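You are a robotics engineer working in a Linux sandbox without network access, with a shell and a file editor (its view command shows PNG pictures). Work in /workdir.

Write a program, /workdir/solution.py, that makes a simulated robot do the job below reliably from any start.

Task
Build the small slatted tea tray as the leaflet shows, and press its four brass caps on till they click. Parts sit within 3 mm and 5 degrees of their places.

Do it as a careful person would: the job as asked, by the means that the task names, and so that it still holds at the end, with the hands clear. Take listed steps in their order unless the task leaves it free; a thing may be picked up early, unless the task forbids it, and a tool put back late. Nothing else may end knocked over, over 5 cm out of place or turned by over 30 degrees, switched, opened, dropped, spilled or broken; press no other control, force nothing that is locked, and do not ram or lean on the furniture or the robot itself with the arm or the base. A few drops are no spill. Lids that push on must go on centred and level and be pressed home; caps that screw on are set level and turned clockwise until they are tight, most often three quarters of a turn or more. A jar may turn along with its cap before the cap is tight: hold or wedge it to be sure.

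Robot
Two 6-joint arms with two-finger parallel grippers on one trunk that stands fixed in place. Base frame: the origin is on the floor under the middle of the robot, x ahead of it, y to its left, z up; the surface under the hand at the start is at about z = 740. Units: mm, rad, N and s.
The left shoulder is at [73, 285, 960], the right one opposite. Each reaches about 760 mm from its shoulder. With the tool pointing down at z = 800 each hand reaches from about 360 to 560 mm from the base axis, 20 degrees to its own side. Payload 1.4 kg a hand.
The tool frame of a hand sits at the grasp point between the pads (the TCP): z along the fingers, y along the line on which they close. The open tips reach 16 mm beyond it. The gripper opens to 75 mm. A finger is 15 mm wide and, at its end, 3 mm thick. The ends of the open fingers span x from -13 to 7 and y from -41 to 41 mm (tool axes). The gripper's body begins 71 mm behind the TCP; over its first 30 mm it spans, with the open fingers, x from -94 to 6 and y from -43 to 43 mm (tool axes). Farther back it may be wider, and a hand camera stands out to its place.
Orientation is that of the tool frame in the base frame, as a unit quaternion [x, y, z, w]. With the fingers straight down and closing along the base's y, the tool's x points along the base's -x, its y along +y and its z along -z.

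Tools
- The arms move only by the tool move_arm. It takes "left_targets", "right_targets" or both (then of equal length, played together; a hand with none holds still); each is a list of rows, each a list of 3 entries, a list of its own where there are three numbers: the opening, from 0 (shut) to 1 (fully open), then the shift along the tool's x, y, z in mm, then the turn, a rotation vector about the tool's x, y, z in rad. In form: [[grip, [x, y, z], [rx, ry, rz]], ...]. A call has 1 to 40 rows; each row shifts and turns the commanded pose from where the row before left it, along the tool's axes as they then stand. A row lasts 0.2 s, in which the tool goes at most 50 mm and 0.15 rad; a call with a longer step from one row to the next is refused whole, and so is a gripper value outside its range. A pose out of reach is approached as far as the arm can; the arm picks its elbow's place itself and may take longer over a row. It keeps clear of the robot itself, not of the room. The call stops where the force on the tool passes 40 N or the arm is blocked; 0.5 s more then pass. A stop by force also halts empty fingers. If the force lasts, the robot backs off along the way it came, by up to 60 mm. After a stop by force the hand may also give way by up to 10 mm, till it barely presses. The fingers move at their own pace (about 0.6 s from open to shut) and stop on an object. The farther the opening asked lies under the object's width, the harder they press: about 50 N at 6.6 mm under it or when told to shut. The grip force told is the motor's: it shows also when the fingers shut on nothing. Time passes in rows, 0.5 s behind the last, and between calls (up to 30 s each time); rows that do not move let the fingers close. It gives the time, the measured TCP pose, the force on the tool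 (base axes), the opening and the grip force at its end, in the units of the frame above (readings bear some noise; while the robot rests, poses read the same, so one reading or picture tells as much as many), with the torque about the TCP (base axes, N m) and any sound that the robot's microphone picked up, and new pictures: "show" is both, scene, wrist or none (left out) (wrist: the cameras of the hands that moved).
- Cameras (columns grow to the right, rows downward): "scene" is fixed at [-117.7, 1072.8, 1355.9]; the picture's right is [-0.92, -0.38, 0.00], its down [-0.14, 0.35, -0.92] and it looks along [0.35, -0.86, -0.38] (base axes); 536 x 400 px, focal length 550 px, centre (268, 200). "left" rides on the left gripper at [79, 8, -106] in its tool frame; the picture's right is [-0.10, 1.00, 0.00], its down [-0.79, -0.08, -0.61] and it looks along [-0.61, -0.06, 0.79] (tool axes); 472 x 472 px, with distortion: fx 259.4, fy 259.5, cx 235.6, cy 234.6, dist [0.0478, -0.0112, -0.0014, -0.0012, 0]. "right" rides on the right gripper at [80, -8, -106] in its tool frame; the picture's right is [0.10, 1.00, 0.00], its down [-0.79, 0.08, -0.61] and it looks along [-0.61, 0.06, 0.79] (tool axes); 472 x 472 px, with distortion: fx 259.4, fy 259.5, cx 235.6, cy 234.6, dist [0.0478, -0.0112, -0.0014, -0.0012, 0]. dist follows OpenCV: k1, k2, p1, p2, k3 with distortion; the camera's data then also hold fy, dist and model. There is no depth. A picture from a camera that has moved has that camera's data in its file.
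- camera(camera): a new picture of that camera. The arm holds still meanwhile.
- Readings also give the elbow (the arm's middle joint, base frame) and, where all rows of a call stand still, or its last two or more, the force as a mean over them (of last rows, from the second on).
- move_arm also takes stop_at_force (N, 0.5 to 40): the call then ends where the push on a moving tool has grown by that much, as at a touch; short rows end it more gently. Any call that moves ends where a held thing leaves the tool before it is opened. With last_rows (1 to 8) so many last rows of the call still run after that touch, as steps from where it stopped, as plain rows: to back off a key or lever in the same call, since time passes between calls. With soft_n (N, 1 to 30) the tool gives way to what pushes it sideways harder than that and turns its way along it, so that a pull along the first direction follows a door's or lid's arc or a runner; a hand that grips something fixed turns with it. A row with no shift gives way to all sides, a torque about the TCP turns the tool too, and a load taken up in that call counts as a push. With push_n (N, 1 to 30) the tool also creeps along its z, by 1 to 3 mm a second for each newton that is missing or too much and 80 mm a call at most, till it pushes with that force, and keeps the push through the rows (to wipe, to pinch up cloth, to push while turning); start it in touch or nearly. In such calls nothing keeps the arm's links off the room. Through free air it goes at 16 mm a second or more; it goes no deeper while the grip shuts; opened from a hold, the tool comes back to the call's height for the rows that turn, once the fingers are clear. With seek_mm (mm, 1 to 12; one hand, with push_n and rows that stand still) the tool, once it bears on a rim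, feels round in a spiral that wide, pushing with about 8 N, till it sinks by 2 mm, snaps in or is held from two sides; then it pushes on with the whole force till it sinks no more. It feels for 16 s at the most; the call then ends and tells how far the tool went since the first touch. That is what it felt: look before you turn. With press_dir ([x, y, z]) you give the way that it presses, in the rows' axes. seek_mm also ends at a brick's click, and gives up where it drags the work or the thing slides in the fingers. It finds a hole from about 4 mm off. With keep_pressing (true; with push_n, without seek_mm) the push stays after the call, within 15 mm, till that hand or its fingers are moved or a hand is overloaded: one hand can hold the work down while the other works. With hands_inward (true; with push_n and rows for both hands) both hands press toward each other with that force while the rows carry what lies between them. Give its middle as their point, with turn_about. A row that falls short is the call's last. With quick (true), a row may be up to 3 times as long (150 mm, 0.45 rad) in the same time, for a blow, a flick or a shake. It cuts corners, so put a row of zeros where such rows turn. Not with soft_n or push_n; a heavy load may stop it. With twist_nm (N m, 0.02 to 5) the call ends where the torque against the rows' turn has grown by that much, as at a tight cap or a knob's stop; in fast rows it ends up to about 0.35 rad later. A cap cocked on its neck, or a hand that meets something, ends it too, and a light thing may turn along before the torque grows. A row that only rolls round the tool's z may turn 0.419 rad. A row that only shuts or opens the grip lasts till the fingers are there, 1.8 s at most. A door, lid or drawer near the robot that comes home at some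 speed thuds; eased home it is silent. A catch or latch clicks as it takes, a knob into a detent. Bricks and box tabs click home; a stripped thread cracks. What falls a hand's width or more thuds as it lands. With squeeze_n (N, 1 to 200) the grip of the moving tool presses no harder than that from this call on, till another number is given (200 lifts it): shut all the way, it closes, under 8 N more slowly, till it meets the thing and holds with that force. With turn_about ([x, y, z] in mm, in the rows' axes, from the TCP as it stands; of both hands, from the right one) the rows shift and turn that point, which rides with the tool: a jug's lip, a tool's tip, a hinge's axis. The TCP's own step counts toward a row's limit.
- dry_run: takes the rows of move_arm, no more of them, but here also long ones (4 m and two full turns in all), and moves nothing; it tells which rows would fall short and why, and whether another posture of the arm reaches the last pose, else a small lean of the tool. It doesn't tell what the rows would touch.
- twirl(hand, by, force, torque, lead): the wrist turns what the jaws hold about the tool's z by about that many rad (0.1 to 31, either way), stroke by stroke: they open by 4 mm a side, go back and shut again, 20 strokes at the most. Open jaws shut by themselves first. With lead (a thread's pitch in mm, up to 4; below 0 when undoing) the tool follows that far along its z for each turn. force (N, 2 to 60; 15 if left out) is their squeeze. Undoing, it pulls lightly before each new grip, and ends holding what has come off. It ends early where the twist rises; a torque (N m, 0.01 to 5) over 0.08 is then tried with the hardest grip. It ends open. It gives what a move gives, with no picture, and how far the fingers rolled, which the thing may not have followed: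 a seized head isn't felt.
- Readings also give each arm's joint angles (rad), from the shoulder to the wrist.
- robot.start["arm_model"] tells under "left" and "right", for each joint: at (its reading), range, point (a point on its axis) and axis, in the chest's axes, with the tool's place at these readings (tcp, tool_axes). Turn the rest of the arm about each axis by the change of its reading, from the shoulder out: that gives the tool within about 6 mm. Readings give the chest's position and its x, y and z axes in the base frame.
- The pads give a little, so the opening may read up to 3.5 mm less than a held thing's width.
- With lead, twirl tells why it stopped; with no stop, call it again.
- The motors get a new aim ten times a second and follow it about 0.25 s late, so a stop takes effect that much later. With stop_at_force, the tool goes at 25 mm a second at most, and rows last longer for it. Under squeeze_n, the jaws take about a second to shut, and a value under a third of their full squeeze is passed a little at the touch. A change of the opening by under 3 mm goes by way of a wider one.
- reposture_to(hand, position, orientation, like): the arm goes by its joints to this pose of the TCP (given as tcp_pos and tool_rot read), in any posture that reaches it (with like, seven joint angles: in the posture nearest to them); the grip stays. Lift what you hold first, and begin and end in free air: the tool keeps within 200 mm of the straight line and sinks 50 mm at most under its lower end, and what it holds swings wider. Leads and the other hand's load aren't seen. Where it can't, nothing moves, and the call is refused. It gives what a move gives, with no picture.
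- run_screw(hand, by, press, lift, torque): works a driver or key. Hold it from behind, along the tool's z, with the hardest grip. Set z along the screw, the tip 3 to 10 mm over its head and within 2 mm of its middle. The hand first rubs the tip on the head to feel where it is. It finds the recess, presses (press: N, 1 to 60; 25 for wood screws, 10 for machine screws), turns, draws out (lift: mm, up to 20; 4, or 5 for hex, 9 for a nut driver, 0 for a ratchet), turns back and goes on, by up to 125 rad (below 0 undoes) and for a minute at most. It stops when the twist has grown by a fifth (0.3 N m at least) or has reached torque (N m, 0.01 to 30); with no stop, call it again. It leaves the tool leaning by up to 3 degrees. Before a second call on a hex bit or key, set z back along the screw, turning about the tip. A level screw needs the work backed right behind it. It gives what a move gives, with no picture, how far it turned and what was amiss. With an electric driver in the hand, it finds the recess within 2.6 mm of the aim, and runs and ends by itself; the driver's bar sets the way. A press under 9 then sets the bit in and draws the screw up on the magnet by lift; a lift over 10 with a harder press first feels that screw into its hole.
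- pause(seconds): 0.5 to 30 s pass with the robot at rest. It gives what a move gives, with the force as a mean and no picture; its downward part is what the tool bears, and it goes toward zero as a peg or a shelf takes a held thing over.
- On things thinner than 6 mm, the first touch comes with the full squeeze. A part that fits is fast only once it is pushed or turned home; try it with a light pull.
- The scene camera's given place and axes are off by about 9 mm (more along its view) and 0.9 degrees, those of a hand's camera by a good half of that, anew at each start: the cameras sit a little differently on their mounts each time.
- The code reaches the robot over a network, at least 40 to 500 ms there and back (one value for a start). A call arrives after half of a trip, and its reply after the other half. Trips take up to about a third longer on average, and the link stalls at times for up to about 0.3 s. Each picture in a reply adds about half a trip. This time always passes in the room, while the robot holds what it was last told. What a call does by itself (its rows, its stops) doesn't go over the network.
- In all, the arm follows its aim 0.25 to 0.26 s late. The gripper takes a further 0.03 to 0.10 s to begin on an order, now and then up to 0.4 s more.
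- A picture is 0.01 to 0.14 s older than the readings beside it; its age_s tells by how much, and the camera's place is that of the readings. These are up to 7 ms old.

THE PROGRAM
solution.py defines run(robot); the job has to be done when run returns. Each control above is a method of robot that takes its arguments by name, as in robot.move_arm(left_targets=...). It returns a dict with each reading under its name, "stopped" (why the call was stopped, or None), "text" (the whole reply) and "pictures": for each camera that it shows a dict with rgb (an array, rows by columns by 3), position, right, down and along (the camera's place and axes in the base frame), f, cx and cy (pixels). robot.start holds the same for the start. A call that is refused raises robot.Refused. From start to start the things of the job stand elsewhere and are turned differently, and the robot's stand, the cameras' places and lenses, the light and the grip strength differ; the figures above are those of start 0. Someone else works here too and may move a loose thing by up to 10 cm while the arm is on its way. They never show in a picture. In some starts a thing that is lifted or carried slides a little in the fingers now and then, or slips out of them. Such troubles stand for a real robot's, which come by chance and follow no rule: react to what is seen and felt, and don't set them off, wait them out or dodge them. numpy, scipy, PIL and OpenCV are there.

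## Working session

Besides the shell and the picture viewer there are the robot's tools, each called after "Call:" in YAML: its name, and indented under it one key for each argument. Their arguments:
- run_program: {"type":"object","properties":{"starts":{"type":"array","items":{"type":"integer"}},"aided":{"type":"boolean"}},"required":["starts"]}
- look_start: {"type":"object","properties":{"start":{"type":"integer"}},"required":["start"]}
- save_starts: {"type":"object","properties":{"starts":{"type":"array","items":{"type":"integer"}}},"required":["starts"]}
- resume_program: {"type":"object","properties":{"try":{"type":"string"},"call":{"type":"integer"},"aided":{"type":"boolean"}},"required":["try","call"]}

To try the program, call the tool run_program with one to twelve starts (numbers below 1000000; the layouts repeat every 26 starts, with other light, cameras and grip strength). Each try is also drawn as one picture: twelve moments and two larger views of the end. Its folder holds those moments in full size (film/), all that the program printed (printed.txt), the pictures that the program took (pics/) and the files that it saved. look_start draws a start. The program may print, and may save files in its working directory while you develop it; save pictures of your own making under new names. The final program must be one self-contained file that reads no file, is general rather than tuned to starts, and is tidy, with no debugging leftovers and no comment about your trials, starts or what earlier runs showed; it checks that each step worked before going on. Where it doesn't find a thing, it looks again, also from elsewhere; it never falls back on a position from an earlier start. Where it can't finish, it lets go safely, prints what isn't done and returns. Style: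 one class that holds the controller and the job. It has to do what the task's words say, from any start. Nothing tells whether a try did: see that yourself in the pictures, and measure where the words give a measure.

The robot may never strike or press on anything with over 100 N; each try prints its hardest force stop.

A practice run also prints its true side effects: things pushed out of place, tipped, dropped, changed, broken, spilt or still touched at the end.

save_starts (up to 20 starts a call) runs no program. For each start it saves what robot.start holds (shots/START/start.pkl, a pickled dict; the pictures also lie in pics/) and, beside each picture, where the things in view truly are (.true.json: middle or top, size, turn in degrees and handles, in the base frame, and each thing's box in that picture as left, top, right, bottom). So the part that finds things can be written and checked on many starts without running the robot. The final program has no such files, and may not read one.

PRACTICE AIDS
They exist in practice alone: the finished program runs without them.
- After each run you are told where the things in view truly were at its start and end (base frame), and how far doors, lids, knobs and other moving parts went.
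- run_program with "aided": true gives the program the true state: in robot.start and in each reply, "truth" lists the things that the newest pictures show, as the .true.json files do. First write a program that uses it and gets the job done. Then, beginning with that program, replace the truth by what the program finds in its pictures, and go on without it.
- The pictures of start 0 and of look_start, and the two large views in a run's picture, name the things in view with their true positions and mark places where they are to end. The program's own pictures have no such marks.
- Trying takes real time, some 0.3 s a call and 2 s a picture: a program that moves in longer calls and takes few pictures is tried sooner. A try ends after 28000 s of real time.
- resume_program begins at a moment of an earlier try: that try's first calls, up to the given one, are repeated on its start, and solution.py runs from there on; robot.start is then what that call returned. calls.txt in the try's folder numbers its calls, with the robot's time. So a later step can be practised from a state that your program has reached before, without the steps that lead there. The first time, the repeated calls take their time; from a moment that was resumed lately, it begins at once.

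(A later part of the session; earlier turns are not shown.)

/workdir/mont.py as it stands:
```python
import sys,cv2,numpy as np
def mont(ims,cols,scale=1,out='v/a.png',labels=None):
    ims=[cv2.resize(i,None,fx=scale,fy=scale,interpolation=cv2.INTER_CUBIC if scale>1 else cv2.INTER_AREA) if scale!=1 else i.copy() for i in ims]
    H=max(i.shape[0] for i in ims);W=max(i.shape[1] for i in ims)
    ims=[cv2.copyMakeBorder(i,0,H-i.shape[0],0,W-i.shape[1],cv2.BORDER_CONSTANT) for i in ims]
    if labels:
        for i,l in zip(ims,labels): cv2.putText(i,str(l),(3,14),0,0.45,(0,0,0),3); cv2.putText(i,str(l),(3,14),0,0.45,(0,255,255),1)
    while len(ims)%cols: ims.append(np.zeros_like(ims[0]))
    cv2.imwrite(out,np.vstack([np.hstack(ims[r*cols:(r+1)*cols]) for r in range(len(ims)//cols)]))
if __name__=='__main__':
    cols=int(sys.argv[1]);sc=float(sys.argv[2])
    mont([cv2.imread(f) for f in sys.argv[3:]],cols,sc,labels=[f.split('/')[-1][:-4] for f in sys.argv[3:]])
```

```bash
cd /workdir && cat src/d_grips.py
```

```text
# ---------------------------------------------------------------- grips and seats

TABLE, FULL_OPENING = 740.0, 75.0
STAND_FRONT, STAND_TOP = 165.0, 865.0
PAD = np.array([0.0, 0.0, 9.0])
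LEANS = np.radians(np.arange(-36, 43, 6))
SIDES = np.radians([0, -8, 8, -16, 16, -24, 24, -32, 32, -40, 40, -48, 48])

# Where the pads may take a part: x, y, the turn of the tool, the width there, the tips' height, and a price.
HOLDS = {'frame': [(x, 70, 0, 12, 28, 0) for x in (-30, 0, 30)] + [(x, -70, 0, 12, 28, 0) for x in (-30, 0, 30)]
         + [(x, 0, ROUND, 14, 28, 0.5) for x in (-107, 107)],
         'pan': [(0, 0, 0, 12, 10, 0), (0, 0, ROUND, 50, 10, 0.3)],
         'bearer': [(0, 0, 0, 10, 5, 0), (-21, 0, 0, 10, 5, 0.2), (-42, 0, 0, 10, 5, 1), (21, 0, 0, 10, 5, 2)],
         'slat': [(-25, 0, 0, 14, 6, 0), (-40, 0, 0, 14, 6, 0.5), (-75, 0, 0, 14, 6, 2.5), (0, 0, 0, 14, 6, 1.5),
                  (35, 0, 0, 14, 6, 4)],
         'rail': [(0, 0, 0, 24, 3, 0), (-20, 0, 0, 24, 3, 0.4), (20, 0, 0, 24, 3, 1)],
         'cap': [(0, 0, 0, 16, 4, 0)]}


def hand_points(opening):
    """Points on the finger tips, and on the rest of the hand, in the tool's axes."""
    tips = [(5, 1.5, 14.3), (-8.4, 1.5, 11.4), (6, 5, 0), (-18, 3, 0)]
    fingers = [(6, 7.5, -14), (-30, 5, -14), (6, 16, -36), (-22, 13, -36), (-49, 10, -36), (6, 27, -61), (-32, 24, -61),
               (-70, 20, -61)]
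    tips, fingers = [np.vstack([(np.array(points) + Y * opening / 2) * (1, sign, 1) for sign in (1, -1)])
                     for points in (tips, fingers)]
    body = [(x, y, -71) for x in (6, -27, -61, -94) for y in (-50, -17, 17, 50)]
    camera = [(x, y, z) for x, z in ((50, -100), (96, -93), (110, -111)) for y in (-30, 0, 30)]
    return tips, np.vstack([fingers, body, camera])


def gripping_pose(x, y, turn, width, tip_height, lean, side):
    """The tool's pose in the axes of a part. With a lean to the side the part rolls into the closing pads."""
    attitude = rotation(rotation(Z * turn)[:, 0] * side) @ tool_attitude(turn, lean)
    lowest = (hand_points(opening_for(width, side))[0] @ attitude.T)[:, 2].min()
    height = max(tip_height - 9 * abs(np.sin(side)), 1.5) - lowest
    pad = attitude @ PAD
    inward = rotation(Z * turn)[:, 1] * np.tan(side) * (tip_height + 4 - height - pad[2])
    return pose(np.r_[(np.array([x, y, 0]) - pad + inward)[:2], height], attitude)


def opening_for(width, side=0.0):
    return width + 14 - 2 * abs(np.sin(side))


def grips_of(kind):
    """All grips on a kind of part. Their tool poses are indexed by grip, lean to the side, and turn of the part."""
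    count = 24 if kind == 'cap' else 2
    turns = np.array([flat_pose(0, 0, 0, yaw) for yaw in np.arange(count) * 2 * np.pi / count])
    sides = SIDES[:1] if kind in ('frame', 'pan', 'cap') else SIDES
    holds = [(hold, lean) for hold in HOLDS[kind] for lean in LEANS]
    tools = np.array([[turns @ gripping_pose(*hold[:5], lean, side) for side in sides] for hold, lean in holds])
    return Record(tools=tools, turns=turns, sides=sides, widths=np.array([hold[3] for hold, _ in holds], float),
                  prices=np.array([hold[5] + ((lean - 0.05) / 0.4) ** 2 for hold, lean in holds]))


GRIPS = {kind: grips_of(kind) for kind in HOLDS}


def make_seats():
    """The places of the parts in the frame, in the leaflet's order; entry is how far above its seat a part goes in."""
    seats = [('pan', 0, 0, 7.5, 0, 38.5)]
    seats += [('bearer', x, 0, 23, ROUND, 23) for x in (POCKET_X, -POCKET_X)]
    seats += [('slat', 0, y, 32, 0, 14) for y in (np.arange(6) - 2.5) * SLAT_PITCH]
    seats += [('rail', x, 0, RIM_HEIGHT, ROUND, 20) for x in (PIN_X, -PIN_X)]
    seats += [('cap', PIN_X * a, PIN_Y * b, RIM_HEIGHT + 12, 0, 8) for a, b in SIGNS]
    return [Record(kind=kind, place=flat_pose(x, y, z, yaw), entry=entry, filled=False)
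            for kind, x, y, z, yaw, entry in seats]


# How a part is felt into its seat, stage by stage. One bottom corner, the toe, leads. A stage gives the toe's offset
# from the seat's mouth (along, across, up), the part's roll and pitch in degrees, the force that the toe is to exert
# (along, across, up) and that of the other end (across, up). A tilted part has room to spare in a tight opening.
STIR = [(x, y, -2, 0, 0, 0, 0, -0.4, 0, -0.4) for x, y in ((0, 0), (2.5, 0), (0, 2.5), (-3, 0), (0, -2.5), (2.5, 0), (0, 0))]
ENTRIES = {'pan': [(0, 0, -4, 0, 0, 0, 0, 0, 0, 0), (0, 0, -12, 0, 0, 0, 0, -0.5, 0, -0.5)],
           'bearer': [(-2.7, -3, -4.6, 20, 4, 0, 0, 0, 0, 0),
                      (-2.7, -3, -4.6, 20, 4, 0, 0, -0.7, 0, 0),
                      (1.5, -2.5, -4.6, 20, 4, 0, 0, -0.7, 0, 0),
                      (1.5, -2.5, -4.6, 20, 3, 1.7, 0, -0.7, 0, 0),
                      (1.5, -2.5, -4.6, 20, 0, 1.7, 0, -0.7, 0, -0.7),
                      (0.5, -0.5, -4.6, 20, 0, 0.7, 2.2, -0.8, 0.5, -0.8),
                      (0, -0.5, -4.6, 17, 0, 0.3, 0.7, -0.8, 2.4, -0.8),
                      (0, 0, -5, 12, 0, 0, 2, -0.8, 1, -0.8),
                      (0, 0, -5.5, 7, 0, 0, 1, -0.8, 2.2, -0.8),
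                      (0, 0, -7, 0, 0, 0, 1.2, -1, 1.2, -1),
                      (0, 0, -11, 0, 0, 0, 0, -0.7, 0, -0.7)],
           'slat': [(-3.5, 0, -4.5, 0, 3, 0, 0, 0, 0, 0),
                    (1, 0, -4.5, 0, 2.5, 0.8, 0, 0, 0, 0),
                    (1, 0, -5, 0, 0, 0.8, 0, -0.3, 0, -0.3),
                    (0, 0, -8, 0, 0, 0, 0, -0.4, 0, -0.4),
                    (0, 2.5, -9, 0, 0, 0, 0.3, -0.4, 0.3, -0.4),
                    (0, -2.5, -10, 0, 0, 0, -0.3, -0.4, -0.3, -0.4),
                    (0, 0, -14, 0, 0, 0, 0, -0.8, 0, -0.8)],
           'rail': STIR + [(0, 0, -11, 0, 0, 0, 0, -0.7, 0, -0.7)],
           'cap': STIR + [(0, 0, -4, 0, 0, 0, 0, -0.8, 0, -0.8)]}
ENTERED = {'pan': 7.0, 'bearer': 5.5, 'slat': 10.5, 'rail': 5.5, 'cap': 2.0}
AIMS = [(0, 0), (0, 0), (1.5, 0), (-1.5, 0), (0, 1.2), (0, -1.2), (2.8, 0), (-2.8, 0), (1, 1), (-1, -1), (1, -1), (-1, 1)]


def corners_of(kind):
    length, width, height = SIZES[kind]
    return np.vstack([rectangle(length / 2, width / 2, z) for z in (0, height)])


def levelled(place):
    return flat_pose(*place[:3, 3], heading(place))


def squared(hold, kind):
    """How a part that lay so in the tool's axes sits once the pads have closed on it."""
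    height = SIZES[kind][2]
    middle, across = apply(hold, Z * height / 2), hold[1, :3]
    if kind == 'cap':
        axis = unit(across * (1, 1, 0))
    else:
        axis = np.eye(3)[np.abs(across[:2]).argmax()]
    axis = hold[:3, :3] @ axis * np.sign(across @ axis)
    matrix = rotation(unit(np.cross(axis, Y)) * np.arccos(min(axis[1], 1))) @ hold[:3, :3]
    return pose(middle * (1, kind == 'frame', 1) - matrix[:, 2] * height / 2, matrix)


def relief(ground, things):
    """How high everything on the table stands: as it is, and broadened for sparse points to be checked against."""
    fine = (TABLE + np.maximum(ground.boards * BOARD[2], ground.rise)).astype(np.float32)
    fine[:, :max(0, int((STAND_FRONT - ground.low[0]) / CELL))] = STAND_TOP
    for thing in things:
        for low, high in SHAPES[thing.kind].boxes:
            corners = apply(thing.place, np.array(np.meshgrid(*zip(low, high))).reshape(3, -1).T)
            outline = cv2.convexHull(np.round((corners[:, :2] - ground.low) / CELL).astype(np.int32))
            top = cv2.fillConvexPoly(np.zeros_like(fine), outline, float(corners[:, 2].max()))
            np.maximum(fine, top, out=fine)
    return Record(low=ground.low, fine=fine, broad=cv2.dilate(fine, disc(20)))


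def clearance(heights, layer, tools, points):
    """How far the lowest of some points that ride with the tool stays above a layer of the relief."""
    moved = np.swapaxes(tools[..., :3, :3] @ points.T + tools[..., :3, 3:], -1, -2)
    return (moved[..., 2] - cells(heights, layer, moved)).min(-1)
```

```bash
cd /workdir && cat src/e_job.py
```

```text
# ---------------------------------------------------------------- the job

FRICTION = np.array([5.5, 17.0, 8.0, 6.0, 9.0, 7.0]) / 1000
STIFFNESS = np.array([80.0, 80.0, 80.0, 10.0, 10.0, 10.0]) * 1000
RUN_UP = np.array([22.0, 0.0, 22.0, -20.0, -30.0, 28.0]) / 1000
PARKED = (40, 230, 0)
SURVEY = [PARKED, (0, 200, 0), (-45, 230, 0), (-42, 400, 10), (-3, 380, 8), (32, 400, 10), (20, 540, 25),
          (-8, 540, 25), (-35, 540, 25)]
MAP_LOW, MAP_HIGH = (60, -720), (900, 600)


class TrayBuilder:
    """Drives the two arms and builds the tray. A step that fails raises RuntimeError and is tried anew."""

    def __init__(self, robot):
        self.robot = robot
        self.random = np.random.default_rng(0)
        self.hands = [self.make_hand(number, name) for number, name in enumerate(('left', 'right'))]
        self.seats = make_seats()
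        self.parts = []
        self.frame = self.ground = self.heights = self.reply = None

    # ------------------------------------------------------------ moving

    def make_hand(self, number, name):
        start, side = self.robot.start, 1 - 2 * number
        hand = Record(number=number, name=name, side=side, root=np.add(start['chest position'], (60, 300 * side, 0)),
                      errors=np.zeros(UNKNOWNS), trim=np.array([0, -0.006, 0, 0, 0, 0]), drift=np.zeros(6),
                      grip=1.0, held=None, parked=False, landings=0)
        self.read(hand, start)
        hand.aim, hand.goal = hand.reading, hand.joints
        picture = start['pictures'][name]
        axes = np.array([picture['right'], picture['down'], picture['along']]).T
        hand.given_mount = inverse(hand.reading) @ pose(picture['position'], axes)
        return hand

    def read(self, hand, reply):
        self.reply = reply
        hand.reading = pose(reply[hand.name + '_tcp_pos'], quaternion_matrix(reply[hand.name + '_tool_rot']))
        hand.joints, hand.width = solve(hand.root, hand.reading), reply[hand.name + '_gripper_width']
        hand.tool = tool_pose(hand, hand.joints)

    def play(self, hand, path, look=False):
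        """Moves along rows of joint angles, leading each joint by its friction; gives a view at the end if asked."""
        rows = []
        for joints in path:
            hand.drift = np.clip(hand.drift + (joints - hand.goal) / 0.002, -1, 1)
            hand.goal = joints
            start = hand.aim
            led = np.clip(joints + hand.trim + FRICTION * hand.drift, JOINT_LOW, JOINT_HIGH)
            whole = to_step(inverse(start) @ forward(hand.root, led))
            count = int(max(np.linalg.norm(whole[:3]) / 49, np.linalg.norm(whole[3:]) / 0.147)) + 1
            for number in range(count):
                step = to_step(inverse(hand.aim) @ start @ from_step(whole * (number + 1) / count))
                step = np.r_[step[:3].round(1), step[3:].round(3)]  # the robot rounds too, and would drift off
                hand.aim = hand.aim @ from_step(step)
                rows.append([hand.grip, step[:3].tolist(), step[3:].tolist()])
        while rows:
            batch, rows = rows[:40], rows[40:]
            show = 'wrist' if look and not rows else 'none'
            self.read(hand, self.robot.move_arm(**{hand.name + '_targets': batch}, show=show))
            if self.reply['stopped']:
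                reason = self.reply['stopped']
                self.regain(hand)
                raise RuntimeError(f'the {hand.name} arm stopped: {reason}')
        return self.view(hand) if look else None

    def regain(self, hand):
        """After a stop the commanded pose is unknown: draw back a little, then command a pose outright."""
        up = hand.reading[2, :3] * 20
        self.read(hand, self.robot.move_arm(**{hand.name + '_targets': [[hand.grip, up.tolist(), [0, 0, 0]]] * 2}))
        self.robot.reposture_to(hand=hand.name, position=self.reply[hand.name + '_tcp_pos'],
                                orientation=self.reply[hand.name + '_tool_rot'], like=self.reply[hand.name + '_joint angles'])
        hand.aim, hand.goal = hand.reading, hand.joints

    def view(self, hand):
        picture = self.reply['pictures'][hand.name]
        lens = Record(fx=picture['f'], fy=picture['fy'], cx=picture['cx'], cy=picture['cy'],
                      dist=np.array(picture['dist'], float))
        view = Record(hand=hand, lens=lens, image=balanced(picture['rgb']), layers={}, joints=hand.joints, width=hand.width)
        self.orient(view)
        return view

    @staticmethod
    def orient(view):
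        """Brings a view up to date with what is known of its hand's errors."""
        view.camera = camera_pose(view.hand, view.joints)
        view.free = gripper_mask(view.lens, view.image.shape[:2], mount_pose(view.hand), view.width, 3)

    def set_opening(self, hand, opening):
        hand.grip = float(np.clip(opening / FULL_OPENING, 0, 1))
        self.play(hand, [hand.goal])

    @staticmethod
    def lifted(hand, joints, height):
        return reachable(joints_for(hand, raised(tool_pose(hand, joints), height)))

    def headroom(self, hand, joints):
        """How far the hand and its load are above everything on the table."""
        tool = tool_pose(hand, joints)
        if self.heights is None:
            return tool[2, 3] - TABLE - 100
        points = np.vstack(hand_points(hand.grip * FULL_OPENING))
        if hand.held:
            corners = corners_of(hand.held.kind)
            outline = np.vstack([np.linspace(a, b, 9) for a, b in zip(corners[:4], corners[[1, 2, 3, 0]])])
            points = np.vstack([points, apply(hand.hold, outline)])
        return clearance(self.heights, self.heights.broad, tool, points)

    def route(self, hand, end):
        """Corners of a way to some joint angles that passes over everything, if need be with the arm drawn in."""
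        def drawn_in(joints):
            return reachable(joints + max(1.35 - joints[2], 0) * np.array([0, -0.62, 1, -0.38, 0, 0]))

        start, best = hand.goal, None
        for stops in ([start, end], [start, drawn_in(start), drawn_in(end), end]):
            way = np.vstack([np.linspace(a, b, int(np.abs(b - a).max() / 0.05) + 2) for a, b in zip(stops, stops[1:])])
            needs = np.array([max(28 - self.headroom(hand, joints), 0) for joints in way])
            needs = np.array([needs[max(index - 2, 0):index + 3].max() for index in range(len(needs))])
            if best is None or needs[1:-1].sum() + 300 < best[1][1:-1].sum():
                best = way, needs
        return [start] + [self.lifted(hand, joints, need) if need else joints for joints, need in zip(*best)] + [end]

    def travel(self, hand, joints, look=False):
        """Goes a long way, and ends with every joint coming from its usual side."""
        for other in self.hands:
            if other is not hand and not other.parked and hand.parked:
                self.park(other)
        hand.parked, hand.landings = False, 0
        before = reachable(joints - RUN_UP - (0, 0.04, 0, -0.04, 0, 0))
        return self.play(hand, paced(self.route(hand, before)) + [(before + joints) / 2, joints, joints], look)

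    def lookout(self, hand, bearing, distance, lean):
        bearing = np.radians(bearing) * hand.side
        position = np.r_[hand.root[:2] + distance * np.array([np.cos(bearing), np.sin(bearing)]), TABLE + 210]
        return reachable(solve(hand.root, pose(position, tool_attitude(bearing, np.radians(lean)))))

    def park(self, hand):
        hand.parked = False
        self.travel(hand, self.lookout(hand, *PARKED))
        hand.parked = True

    def column(self, hand, tool, start, end, stride=8.0):
        """Rows straight up or down between two heights above a pose."""
        heights = np.linspace(start, end, int(abs(end - start) / stride) + 2)[1:]
        return [reachable(joints_for(hand, raised(tool, height))) for height in heights]

    def land(self, hand, tool, tolerance=0.7, rise=20.0, look=False, tries=4):
        """Comes down to a pose in free air, again and again till the readings agree with it; the joints are sticky."""
        top = reachable(joints_for(hand, raised(tool, rise)))
        for attempt in range(tries):
            before = reachable(top - RUN_UP)
            corners = [hand.goal, self.lifted(hand, hand.goal, max(tool[2, 3] + rise - hand.tool[2, 3], 0)), before]
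            self.play(hand, paced(corners) + [top] + self.column(hand, tool, rise, 0))
            miss = to_step(inverse(hand.tool) @ tool_pose(hand, hand.goal))
            across = np.linalg.norm((hand.tool[:3, :3] @ miss[:3]) * (1, 1, 0.5)) + 40 * np.linalg.norm(miss[3:])
            if across < tolerance + 0.1 * attempt:
                break
            hand.landings += 1
            hand.trim = np.clip(hand.trim + max(0.8 / hand.landings, 0.3) * (hand.goal - hand.joints), -0.035, 0.035)
        return self.play(hand, [hand.goal], True) if look else None

    def rise(self, hand, height, look=False):
        return self.play(hand, self.column(hand, tool_pose(hand, hand.goal), 0, height, 12.0), look)

    # ------------------------------------------------------------ getting to know the robot and the table

    def calibrate(self):
        """Finds the frame, and learns the errors of both arms and cameras from views of the fingers and of it."""
        for hand in sorted(self.hands, key=lambda hand: abs(hand.tool[1, 3])):
            self.park(hand)
        sightings, views = [], []
        for hand in self.hands:
            views += self.survey(hand)
            sightings += self.sight_fingers(hand)
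        middle, spread = np.r_[np.zeros(2 * UNKNOWNS), TABLE], np.r_[HAND_SPREAD, HAND_SPREAD, 1.5]
        values, _ = self.adopt(sightings, middle, middle, spread)
        for view in views:
            self.orient(view)
        start = self.spot_frame(views)
        middle, values, spread = np.r_[middle, start], np.r_[values, start], np.r_[spread, 25, 25, 0.1]
        values, doubt = self.adopt(sightings, values, middle, spread)
        for hand in self.hands[::-1]:
            for joints in self.viewpoints(hand, flat_pose(*values[-3:-1], TABLE + 33)):
                view = self.travel(hand, joints, look=True)
                sighting = Record(hand=hand, stay=0, joints=view.joints)
                index = unknowns_of(sighting)
                guess = expected_place(sighting, values[index])
                _, matrix = slopes(lambda own: to_step(inverse(guess) @ expected_place(sighting, own)), values[index])
                found = fit(view, SHAPES['frame'], guess,
                            matrix @ doubt[np.ix_(index, index)] @ matrix.T + 2 * carried(MODEL_DOUBT, inverse(guess)))
                if found.support > 0.75:
                    sighting.place = found.place
                    sighting.knowledge = weigh(found.knowledge, carried(MODEL_DOUBT, inverse(found.place)))
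                    sightings.append(sighting)
                    values, doubt = self.adopt(sightings, values, middle, spread)
                views.append(view)
        self.frame = Record(kind='frame', place=flat_pose(*values[-3:-1], values[-4], values[-1]))
        for view in views:
            self.orient(view)
        return views

    def adopt(self, sightings, values, middle, spread):
        values, doubt = adjust(sightings, values, middle, spread)
        for hand in self.hands:
            hand.errors = values[hand.number * UNKNOWNS:][:UNKNOWNS]
            hand.tool = tool_pose(hand, hand.joints)
        return values, doubt

    def survey(self, hand):
        hand.grip = 0.0
        return [self.travel(hand, self.lookout(hand, *station), look=True) for station in SURVEY]

    def sight_fingers(self, hand):
        sightings = []
        self.travel(hand, self.lookout(hand, -3, 400, 8))
        for opening in (34.0, FULL_OPENING):
            self.set_opening(hand, opening)
            view = self.play(hand, [hand.goal], look=True)
            view.free[3:int(0.68 * len(view.free)), 3:-3] = True
            found = fit(view, finger_shape(view.width), inverse(hand.given_mount),
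                        carried(np.diag(HAND_SPREAD[6:12] ** 2), hand.given_mount))
            sightings.append(Record(hand=hand, stay=None, place=found.place,
                                    knowledge=weigh(found.knowledge, doubt_of(0.4, 0.3))))
        hand.grip = 0.0
        return sightings

    @staticmethod
    def spot_frame(views):
        ground = table_map(views, TABLE + 30, (200, -400), (800, 400))
        patches = find_patches(ground, ground.layers['red'], *SIZES['frame'][:2], 30, 1)
        if not patches:
            raise RuntimeError('the frame is not in sight')
        return patches[0]

    def viewpoints(self, hand, target, count=8):
        """Postures, as unlike as may be, from which the hand's camera looks at a place."""
        centre, choice = target[:3, 3], []
        bearing = np.arctan2(*(centre - hand.root)[1::-1])
        for _ in range(3000):
            attitude = tool_attitude(*self.random.uniform((bearing - 1.5, -0.2, -0.4), (bearing + 1.5, 0.5, 0.4)))
            eye = centre - attitude @ (-0.28, 0, 0.96) * self.random.uniform(190, 330)
            tool = pose(eye - attitude @ hand.given_mount[:3, 3], attitude)
            joints = joints_for(hand, tool)
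            if joint_room(joints) > 0.1 and tool[2, 3] > TABLE + 130 and tool[0, 3] < centre[0] + 30:
                choice.append(joints)
        choice = np.array(choice[:150])
        chosen = [choice[np.argmax(choice[:, 5])]]
        while len(chosen) < count:
            apart = np.linalg.norm((choice[:, None] - chosen) * (2, 1, 1, 1, 1, 0.6), axis=2).min(1)
            chosen.append(choice[np.argmax(apart)])
        return sorted(chosen, key=lambda joints: joints[5])

    def take_stock(self, views):
        """Finds the loose parts that are still needed, and maps the table."""
        ground = table_map(views, TABLE + 10, MAP_LOW, MAP_HIGH)
        self.parts = []
        ground.table = table_top(ground)
        free = ground.table & ~covered(ground, self.frame.place, *SIZES['frame'][:2])
        self.gather(ground, views, ['pan'], free)
        lay_of_land(ground, [self.frame] + self.parts)
        self.gather(ground, views, ['slat', 'rail', 'bearer', 'cap'], free & ~ground.other)
        self.ground = ground
        self.update_heights()

    def gather(self, ground, views, kinds, region):
        """Adds the best sightings of some kinds to the parts; of two that lie in the same place the better stays."""
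        wanted = {kind: sum(seat.kind == kind and not seat.filled for seat in self.seats) for kind in kinds}
        found = [self.examine(ground, views, kind, flat_pose(x, y, TABLE + 4, yaw))
                 for kind in kinds if wanted[kind]
                 for x, y, yaw in find_patches(ground, ground.layers[SHAPES[kind].colour] * region, *SIZES[kind][:2],
                                               14 if kind == 'pan' else 10, wanted[kind] + (1 if kind == 'pan' else 4))]
        for part in sorted(found, key=lambda part: -part.score):
            if part.score > 0.8 and wanted[part.kind] and not any(overlap(part, other) for other in self.things()):
                wanted[part.kind] -= 1
                self.parts.append(part)

    def examine(self, ground, views, kind, place):
        """Fits a part in the two views that show its place best, and scores it."""
        part = Record(kind=kind, place=place, doubt=doubt_of((6, 4, 4), (1, 3, 2.5)), score=0.0)
        for view in best_views(views, kind, place)[:2]:
            found = self.observe(view, part, part.doubt + carried(MODEL_DOUBT, inverse(part.place) @ view.camera) * 3,
                                 [self.frame], 0.5)
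            part.score += (found.support + found.colour) / 2
        if kind in ('slat', 'rail'):
            ends = np.outer(SIZES[kind][0] / 2 + np.array([-16, -10, 10, 16]), X)
            red = [cells(ground, ground.layers['red'], apply(part.place, ends * sign)) for sign in (1, -1)]
            part.score += 0.3 * (min(end @ (0.5, 0.5, -0.5, -0.5) for end in red) - 0.5)
        return part

    @staticmethod
    def observe(view, thing, doubt, others, needed):
        """Fits a thing in a view, where other things may hide it; it is put where it is seen if the fit is good."""
        guess = inverse(view.camera) @ thing.place
        blockers = [(inverse(thing.place) @ other.place, SHAPES[other.kind].boxes) for other in others]
        found = fit(view, SHAPES[thing.kind], guess, doubt, blockers)
        found.good = found.support > needed
        if found.good:
            thing.place, thing.doubt = view.camera @ found.place, found.doubt
        return found

    def seated(self):
        return [Record(kind=seat.kind, place=self.frame.place @ seat.place) for seat in self.seats if seat.filled]

    def things(self, *left_out):
        return [thing for thing in [self.frame] + self.seated() + self.parts
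                if not any(thing is other for other in left_out + tuple(hand.held for hand in self.hands))]

    def update_heights(self):
        self.heights = relief(self.ground, self.things())

    # ------------------------------------------------------------ planning

    @staticmethod
    def pose_costs(hand, tools, openings, heights, tips=True):
        """What it costs the hand to be at some poses and to come down to them; openings go with the first axis."""
        room = np.minimum(joint_room(joints_for(hand, tools)), joint_room(joints_for(hand, raised(tools, 30))))
        costs = np.where(room > 0.07, 2 * ramp(room, 0.3, 0.07) ** 2, np.inf)
        costs += (1 if tips else 4) * ramp(joints_for(hand, tools)[..., 2], 1.05, 0.45) ** 2
        for opening in np.unique(openings):
            chosen = np.isfinite(costs) & (openings == opening).reshape(-1, *[1] * (costs.ndim - 1))
            ends, rest = hand_points(opening)
            gap = clearance(heights, heights.broad, tools[chosen], rest)
            costs[chosen] += np.where(gap > 0, 2 * ramp(gap, 10, 0) ** 2, np.inf)
            if tips:
                costs[chosen] += 8 * ramp(clearance(heights, heights.fine, tools[chosen], ends), -3, -12)
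        return costs

    def grip_costs(self, hand, kind, place, heights, rolling=False, seat=False):
        """For each grip on a part at a place: its least cost, and the tool's pose in the part's axes then."""
        grips = GRIPS[kind]
        tools = grips.tools if rolling else grips.tools[:, :1]
        costs = self.pose_costs(hand, place @ tools, grips.widths + (4 if seat else 14), heights, not seat)
        costs = (costs + (grips.sides[:tools.shape[1], None] / 0.2) ** 2).reshape(len(tools), -1)
        return costs.min(1), tools.reshape(len(tools), -1, 4, 4)[np.arange(len(tools)), costs.argmin(1)]

    def direct_plans(self, part, seat):
        heights = relief(self.ground, self.things(part))
        for hand in self.hands:
            take, tools = self.grip_costs(hand, part.kind, levelled(part.place), heights, rolling=True)
            give, _ = self.grip_costs(hand, part.kind, self.frame.place @ seat.place, heights, seat=True)
            costs = take + give + GRIPS[part.kind].prices
            best = costs.argmin()
            yield Record(cost=costs[best], part=part, hand=hand, tool=tools[best], width=GRIPS[part.kind].widths[best],
                         spot=None)

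    # ------------------------------------------------------------ taking and giving

    def pick(self, plan):
        hand, part = plan.hand, plan.part
        others = self.things(part)
        hand.grip = opening_for(plan.width) / FULL_OPENING
        view = self.travel(hand, reachable(joints_for(hand, raised(levelled(part.place) @ plan.tool, 65))), look=True)
        if not self.observe(view, part, doubt_of((5, 4, 3), (1.5, 2, 2.5)), others, 0.55).good:
            raise RuntimeError(f'the {part.kind} is not where it was')
        view = self.land(hand, raised(self.grasping_pose(part, plan.tool), 22), 2.0, look=True)
        if not self.observe(view, part, part.doubt + doubt_of(1.0, 0.4), others, 0.5).good:
            raise RuntimeError(f'the {part.kind} is not where it was')
        tool = self.grasping_pose(part, plan.tool)
        self.land(hand, raised(tool, 20), 1.2, rise=12)
        self.play(hand, self.column(hand, tool, 20, 0))
        self.set_opening(hand, 0)
        if not -4.5 < hand.width - plan.width < 2.5:
            width = hand.width
            self.set_opening(hand, opening_for(plan.width))
            self.rise(hand, 60)
            raise RuntimeError(f'the fingers closed to {width} mm on the {part.kind}')
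        hand.held, hand.hold = part, squared(inverse(hand.tool) @ part.place, part.kind)
        self.update_heights()
        view = self.rise(hand, 50, look=True)
        self.observe_held(view, doubt_of((2, 0.4, 2), (0.6, 3, 0.5)))

    @staticmethod
    def grasping_pose(part, tool):
        """The tool's pose for a grip on a part that may lie aslant: level, at the part's height there."""
        level = levelled(part.place)
        return raised(level @ tool, apply(part.place, tool[:3, 3] * (1, 1, 0))[2] - level[2, 3])

    def observe_held(self, view, doubt):
        """Measures how the part sits in the fingers; the doubt is in the tool's axes."""
        hand = view.hand
        hand.held.place = hand.tool @ hand.hold
        found = self.observe(view, hand.held, carried(doubt, inverse(hand.hold)), [], 0.5)
        hand.hold = inverse(hand.tool) @ hand.held.place
        return found

    def observe_frame(self, view, doubt):
        held = [view.hand.held] if view.hand.held else []
        if not self.observe(view, self.frame, doubt, self.seated() + held, 0.55).good:
            raise RuntimeError('the frame is not where it was')

    @staticmethod
    def loaded(hand, tool, loads):
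        """The joint angles to ask for so that the soft arm, held at a pose, exerts forces at points of the tool."""
        joints = joints_for(hand, tool)
        torques = sum(slopes(lambda angles: apply(tool_pose(hand, angles), point), joints)[1].T @ force
                      for point, force in loads)
        return joints + torques / STIFFNESS

    def insert(self, hand, seat):
        part, turns = hand.held, GRIPS[seat.kind].turns
        costs = self.pose_costs(hand, (self.frame.place @ seat.place @ turns @ inverse(hand.hold))[None],
                                np.array([hand.width + 4]), self.heights, False)[0]
        mouth = raised(seat.place @ turns[costs.argmin()], seat.entry)

        def over(height):
            return raised(self.frame.place @ mouth @ inverse(hand.hold), height)

        above = over(45)
        if part.kind == 'pan':
            above[:3, 3] += self.frame.place[:3, 1] * 65 * np.sign(self.frame.place[:3, 1] @ (hand.root - above[:3, 3]))
        view = self.travel(hand, reachable(joints_for(hand, above)), look=True)
        self.observe_held(view, doubt_of((2, 0.3, 2), (0.3, 2, 0.3)))
        self.observe_frame(view, doubt_of((3, 3, 2), (0.4, 0.4, 1.0)))
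        self.play(hand, paced([hand.goal, reachable(joints_for(hand, over(35)))]))
        for attempt, aim in enumerate(AIMS):
            view = self.land(hand, over(16 if part.kind == 'cap' else 8), 1.5, look=True, tries=1)
            self.observe_held(view, doubt_of((1, 0.3, 1), (0.3, 1.5, 0.3)))
            self.observe_frame(view, self.frame.doubt + (doubt_of(2.5, 1.2) if attempt else doubt_of(1.0, 0.3)))
            offset = self.enter(hand, self.frame.place @ mouth, aim, attempt)
            if offset is not None:
                break
            self.play(hand, self.column(hand, over(0), 0, 12))
        else:
            raise RuntimeError(f'the {part.kind} does not go in')
        tool = self.frame.place @ mouth @ pose((*offset[:2], -seat.entry)) @ inverse(hand.hold)
        if part.kind == 'cap':
            self.press(hand, tool)
        else:
            self.play(hand, self.column(hand, tool, seat.entry + offset[2], -1, 3.0))
        self.set_opening(hand, SIZES[part.kind][1] + 4 if part.kind == 'slat' else hand.width + 10)
        hand.held = None
        self.parts = [other for other in self.parts if other is not part]
        view = self.rise(hand, 50, look=True)
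        self.observe_frame(view, self.frame.doubt + doubt_of(2.0, 1.0))
        part.place = self.frame.place @ seat.place
        self.observe(view, part, doubt_of((0.6, 0.6, 3), (1, 2, 0.3)), [self.frame] + self.seated(), 0.5)
        seat.filled = True
        self.update_heights()

    def enter(self, hand, mouth, aim, attempt):
        """One try at feeling the held part into the mouth of its seat; gives its offset from there if it went in."""
        kind = hand.held.kind
        stages = np.array(ENTRIES[kind], float)
        if not stages[:, 3:5].any():
            stages[:, :2] += aim
        half = np.array(SIZES[kind]) * (0.5, 0.5, 0)

        def row(stage, a, b):
            toe, heel = half * (a, b, 1), half * (-a, b, 1)
            tilt = rotation(Y * np.radians(stage[4]) * a) @ rotation(-X * np.radians(stage[3]) * b)
            place = mouth @ pose(toe + stage[:3] * (a, b, 1) - tilt @ toe, tilt)
            return self.loaded(hand, place @ inverse(hand.hold),
                               [(apply(hand.hold, toe), mouth[:3, :3] @ (stage[5:8] * (a, b, 1))),
                                (apply(hand.hold, heel), mouth[:3, :3] @ (0, stage[8] * b, stage[9]))])

        rooms = [min(joint_room(np.array([row(stage, *signs) for stage in stages])).min(), 0.1) for signs in SIGNS]
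        choice = [signs for signs, room in zip(SIGNS, rooms) if room > max(rooms) - 0.03]
        signs = choice[attempt % len(choice)] if stages[:, 3:5].any() else SIGNS[0]
        start = tool_pose(hand, row(stages[0] * (np.arange(10) < 5), *signs))
        drop = 3 - stages[0, 2]
        self.land(hand, raised(start, drop), 1.0, tries=3)
        self.play(hand, self.column(hand, start, drop, 0, 4.0)
                  + [row(stage, *signs) for pair in zip(stages, stages[1:]) for stage in np.linspace(*pair, 4)[1:]])
        reached = inverse(mouth) @ hand.tool @ hand.hold
        depth = -apply(reached, rectangle(*half))[:, 2].max()
        self.note(kind, attempt, signs, reached, depth)
        return reached[:3, 3] if depth > ENTERED[kind] else None

    def note(self, *a):
        pass

    def press(self, hand, tool):
        point = apply(hand.hold, Z * 4)
        view = self.play(hand, [hand.goal], look=True)
        self.observe_frame(view, self.frame.doubt + doubt_of(2.0, 1.0))
        self.note('seen', (inverse(self.frame.place) @ hand.tool @ hand.hold)[:3, 3])
        last = 2
        for force in (10, 16, 22, 27, 32, 36):
            self.play(hand, [self.loaded(hand, raised(tool, 2), [(point, -Z * push)]) for push in np.linspace(last, force, 5)[1:]])
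            self.note('press', force, (inverse(self.frame.place) @ hand.tool @ hand.hold)[:3, 3], self.reply[hand.name + '_contact_force'])
            last = force
            if 'click' in self.reply['text']:
                break
        self.play(hand, [self.loaded(hand, tool, [(point, -Z * push)]) for push in np.linspace(last, 1, 10)[1:]])

    def build(self):
        self.take_stock(self.calibrate())
        for seat in self.seats:
            plans = [plan for part in self.parts if part.kind == seat.kind for plan in self.direct_plans(part, seat)]
            plan = min(plans, key=lambda plan: plan.cost)
            if plan.cost == np.inf:
                raise RuntimeError(f'no way to bring a {seat.kind} to its seat')
            self.pick(plan)
            self.insert(plan.hand, seat)
        for hand in self.hands:
            self.park(hand)


def run(robot):
    TrayBuilder(robot).build()
```

```bash
cd /workdir && cat dev.py opts.py o6.py off.py lay.py; ls runs | tail -20
```

```text
# ================================================================ DEV ONLY
import pickle, time as _t, traceback
np.set_printoptions(precision=1, suppress=True, linewidth=200)
LOG = open('log.txt', 'w')
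D = Record(job=None, n=0, calls=0, views=[], opts={})
def log(*a):
    t = D.job.reply['time_s'] if D.job and D.job.reply else 0
    print(f'[{D.calls} {t:.0f}s]', *a, file=LOG, flush=True)
def fmt(step): return f'{step[:3]} {np.degrees(step[3:])}'
def overlay(v, items):
    S = 2
    im = cv2.resize(np.clip(v.image[..., ::-1], 0, 255).astype(np.uint8), None, fx=S, fy=S, interpolation=cv2.INTER_CUBIC)
    for it in items:
        e = visible_edges(v, *it)
        for u, o in zip(e.pixels, e.outline):
            cv2.circle(im, tuple(((u + .5) * S * 16 - 8).astype(int)), 12, (0, 255, 0) if o else (255, 255, 0), -1, cv2.LINE_AA, 4)
    return im[:700]
_observe = TrayBuilder.observe
def observe(view, thing, doubt, others, needed):
    before = thing.place
    f = _observe(view, thing, doubt, others, needed)
    if hasattr(view, 'n') and view.n == D.n and D.job.heights is not None and not D.opts.get('quiet'):
        bl = [(inverse(view.camera @ f.place) @ o.place, SHAPES[o.kind].boxes) for o in others]
        view.items.append((SHAPES[thing.kind], f.place, bl))
        cv2.imwrite(f'v{view.n:03d}.jpg', overlay(view, view.items), [1, 88])
        log(f'  v{view.n} {thing.kind} sup {f.support:.2f} col {f.colour:.2f} n {f.seen:.0f} moved', fmt(to_step(inverse(before) @ view.camera @ f.place)), 'sd', np.sqrt(np.diag(f.doubt))[:3], '' if f.good else 'BAD')
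        D.fits.append(Record(n=view.n, kind=thing.kind, before=before, place=view.camera @ f.place, doubt=doubt, others=[(o.kind, o.place) for o in others], support=f.support))
    return f
TrayBuilder.observe = staticmethod(observe)
D.fits = []; D.odd = set()
_view = TrayBuilder.view
def view(self, hand):
    v = _view(self, hand); D.n += 1; v.n = D.n; v.items = []
    D.views.append(Record(n=v.n, png=cv2.imencode('.png', self.reply['pictures'][hand.name]['rgb'])[1], lens=v.lens, joints=v.joints, width=v.width, hand=hand.number, truth=self.reply.get('truth'), call=D.calls))
    return v
TrayBuilder.view = view
def truth_near(kind, place):
    best = None
    for t in (D.job.reply.get('truth') or []):
        if kind in t['name'] and 'board' not in t['name']:
            d = apply(place, Z * t['size'][2] / 2) - t['centre'] if kind != 'cap' or 1 else 0
            if best is None or np.linalg.norm(d) < np.linalg.norm(best[0]): best = d, t
    return best
def wrap(name, before=None, after=None):
    f = getattr(TrayBuilder, name, None)
    if f is None: return
    def g(self, *a, **k):
        if before: before(self, *a, **k)
        r = f(self, *a, **k)
        if after: after(self, r, *a, **k)
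        return r
    setattr(TrayBuilder, name, g)
def a_play(s, r, hand, path, look=False, **k):
    if D.opts.get('moves') and s.heights is not None:
        g = tool_pose(hand, hand.goal)
        snd = [l for l in s.reply['text'].splitlines() if 'sound' in l.lower() or 'heard' in l.lower()]
        log(f'    play {len(path)} z {g[2,3]-TABLE:.1f} off', hand.tool[:3, 3] - g[:3, 3], 'q', (hand.joints - hand.goal) * 1e3, 'F', np.round(s.reply[hand.name + '_contact_force']), 'w', hand.width, *snd)
wrap('play', after=a_play)
def a_stock(s, r, *a):
    log('stock', ' '.join(f'{p.kind}{np.round(p.place[:3,3]).astype(int).tolist()}:{p.score:.2f}' for p in s.parts))
    log('frame', s.frame.place[:3, 3], np.degrees(heading(s.frame.place)))
wrap('take_stock', after=a_stock)
def b_pick(s, plan):
    A = plan.tool[:3, :3]
    log(f'PICK {plan.part.kind} {plan.hand.name} cost {plan.cost:.1f} at', plan.part.place[:3, 3], 'tool', plan.tool[:3, 3], 'z', np.degrees(np.arcsin(A[:2, 2])), 'spot', None if plan.spot is None else plan.spot[:3, 3])
wrap('pick', before=b_pick)
wrap('insert', before=lambda s, hand, seat: log('INSERT', seat.kind, seat.place[:3, 3]))
def note(self, *a):
    log('NOTE', *[fmt(to_step(x)) if getattr(x, 'shape', 0) == (4, 4) else np.round(x, 1) if isinstance(x, float) else x for x in a])
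TrayBuilder.note = note
class Spy:
    def __init__(s, r): s.r = r; s.start = r.start; s.Refused = r.Refused
    def __getattr__(s, n):
        def f(**k):
            D.calls += 1
            r = getattr(s.r, n)(**k)
            odd = [l for l in r['text'].splitlines() if not l.startswith(('left_', 'right_', 'time_s', 'chest', 'stopped')) and 'picture' not in l and 'joints allow' not in l]
            odd = [l for l in odd if l not in D.odd or 'sound' in l or 'click' in l]; D.odd.update(odd)
            if odd and n == 'move_arm': log('TEXT', ' | '.join(odd)[:200])
            if r.get('stopped'): log('STOP', n, r['stopped'])
            if n != 'move_arm': log('call', n, r['text'][:150].replace('\n', ' | '))
            return r
        return f
def dump():
    j = D.job
    pickle.dump(dict(views=D.views, fits=D.fits, hands=j.hands), open('views.pkl', 'wb'))
def run(robot):
    D.opts = OPTS
    D.job = job = TrayBuilder(Spy(robot))
    try:
        OPTS.get('main', TrayBuilder.build)(job)
    except Exception:
        log(traceback.format_exc()); print(traceback.format_exc()[-120:])
    dump()
    import resource; log('MEM', resource.getrusage(0).ru_maxrss // 1024, 'cpu', round(_t.process_time()))
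    print('filled', ''.join(s.kind[0] if s.filled else '-' for s in job.seats), job.reply['time_s'], D.calls)
OPTS=dict()
def main(j):
    j.take_stock(j.calibrate())
    for seat in j.seats[9:]:
        for plan in sorted([p for part in j.parts if part.kind==seat.kind for p in j.direct_plans(part,seat)],key=lambda p:p.cost)[:2]:
            try: j.pick(plan);break
            except RuntimeError as e: log(e)
        j.insert(plan.hand,seat)
        if seat.kind=='cap': j.regain(plan.hand)
    for h in j.hands: j.park(h)
OPTS=dict(main=main)
# offline helpers: exec this, then job,V=reload('011_start2')
import glob,pickle,time,sys
for f in sorted(glob.glob('src/[a-e]_*.py')): exec(open(f).read())
from mont import mont
from lay import layout
np.set_printoptions(precision=2,suppress=True,linewidth=190)
def blank(hands):
    j=TrayBuilder.__new__(TrayBuilder);j.random=np.random.default_rng(0);j.hands=hands;j.seats=make_seats();j.parts=[];j.heights=None
    for h in hands: h.held=None
    return j
def reload(run):
    d=pickle.load(open(f'runs/{run}/views.pkl','rb'));j=blank(d['hands']);V={}
    for r in d['views']:
        v=Record(hand=j.hands[r.hand],lens=r.lens,rgb=cv2.imdecode(r.png,1),layers={},joints=r.joints,width=r.width,n=r.n,truth=r.truth,call=r.call);v.image=balanced(v.rgb);j.orient(v);V[r.n]=v
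    j.fits=d['fits'];j.d=d
    return j,V
def truepose(t): return flat_pose(*t['centre'],np.radians(t['yaw']))@pose((0,0,-t['size'][2]/2))
def trueframe(s): return Record(kind='frame',place=truepose([t for t in layout(s%26) if 'frame' in t['name']][0]))
def landpic(g):
    im=np.stack([g.boards*120+g.table*60,g.layers['green']*120+g.layers['tan']*255,np.minimum(g.rise,200)+g.layers['red']*200+g.other*50],-1)
    return np.ascontiguousarray(np.clip(im,0,255).astype(np.uint8).transpose(1,0,2)[::-1,::-1])
def overlay(v,items,S=2,gain=1):
    im=cv2.resize((255*np.clip(v.image[...,::-1]/255,0,1)**(1/gain)).astype(np.uint8),None,fx=S,fy=S,interpolation=cv2.INTER_CUBIC)
    for it in items:
        e=visible_edges(v,*it)
        for u,o in zip(e.pixels,e.outline): cv2.circle(im,tuple(((u+.5)*S*16-8).astype(int)),12,(0,255,0) if o else (255,255,0),-1,cv2.LINE_AA,4)
    return im
def rectify(v,T,o,ex,ey,w,h,s=6,grid=5,gain=1):
    gx,gy=np.meshgrid((np.arange(int(w*s))+.5)/s,(np.arange(int(h*s))+.5)/s)
    P=np.array(o,float)+gx[...,None]*np.array(ex)+gy[...,None]*np.array(ey)
    u=project(v.lens,apply(T,P)).astype(np.float32)
    im=cv2.remap(v.image[...,::-1].copy(),u[...,0],u[...,1],cv2.INTER_CUBIC)
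    im=(255*np.clip(im/255.,0,1)**(1/gain)).astype(np.uint8)
    if grid:
        for x in np.arange(0,w,grid):
            for y in np.arange(0,h,grid): cv2.circle(im,(int(x*s),int(y*s)),1,(0,255,0),-1)
    return im
import json,numpy as np
def layout(i):
    th={}
    for c in ['scene','left','right']:
        for t in json.load(open(f'shots/{i}/pics/000_{c}.true.json'))['things']:
            th[(t['name'],tuple(t['centre']))]=t
    return list(th.values())
if __name__=='__main__':
  for i in range(26):
    L=layout(i);f=[t for t in L if 'frame' in t['name']][0]
    def rr(t):
        c=np.array(t['centre'][:2]);o=[]
        for y in(300,-300):
            d=c-[60,y];o.append((round(np.hypot(*d)),round((t['yaw']-np.degrees(np.arctan2(d[1],d[0]))+90)%180-90)))
        return o
    s=''
    for t in L:
        r=min(rr(t))
        if t is not f and (r[0]>520 or r[0]<200): s+=f" {t['name'].split()[-1]}{[int(v) for v in t['centre']]}{r}"+(f"t{t['tilt']}" if t['tilt'] else '')
    print(i,len(L),[int(v) for v in f['centre'][:2]],int(f['yaw']),rr(f),s)
018_start5
018_start8
019_start12
019_start5
019_start8
020_start12
020_start5
020_start8
021_start12
021_start2
021_start22
021_start6
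021_start8
022_start5
022_start6
022_start8
023_start5
023_start8
024_start6
024_start8
```

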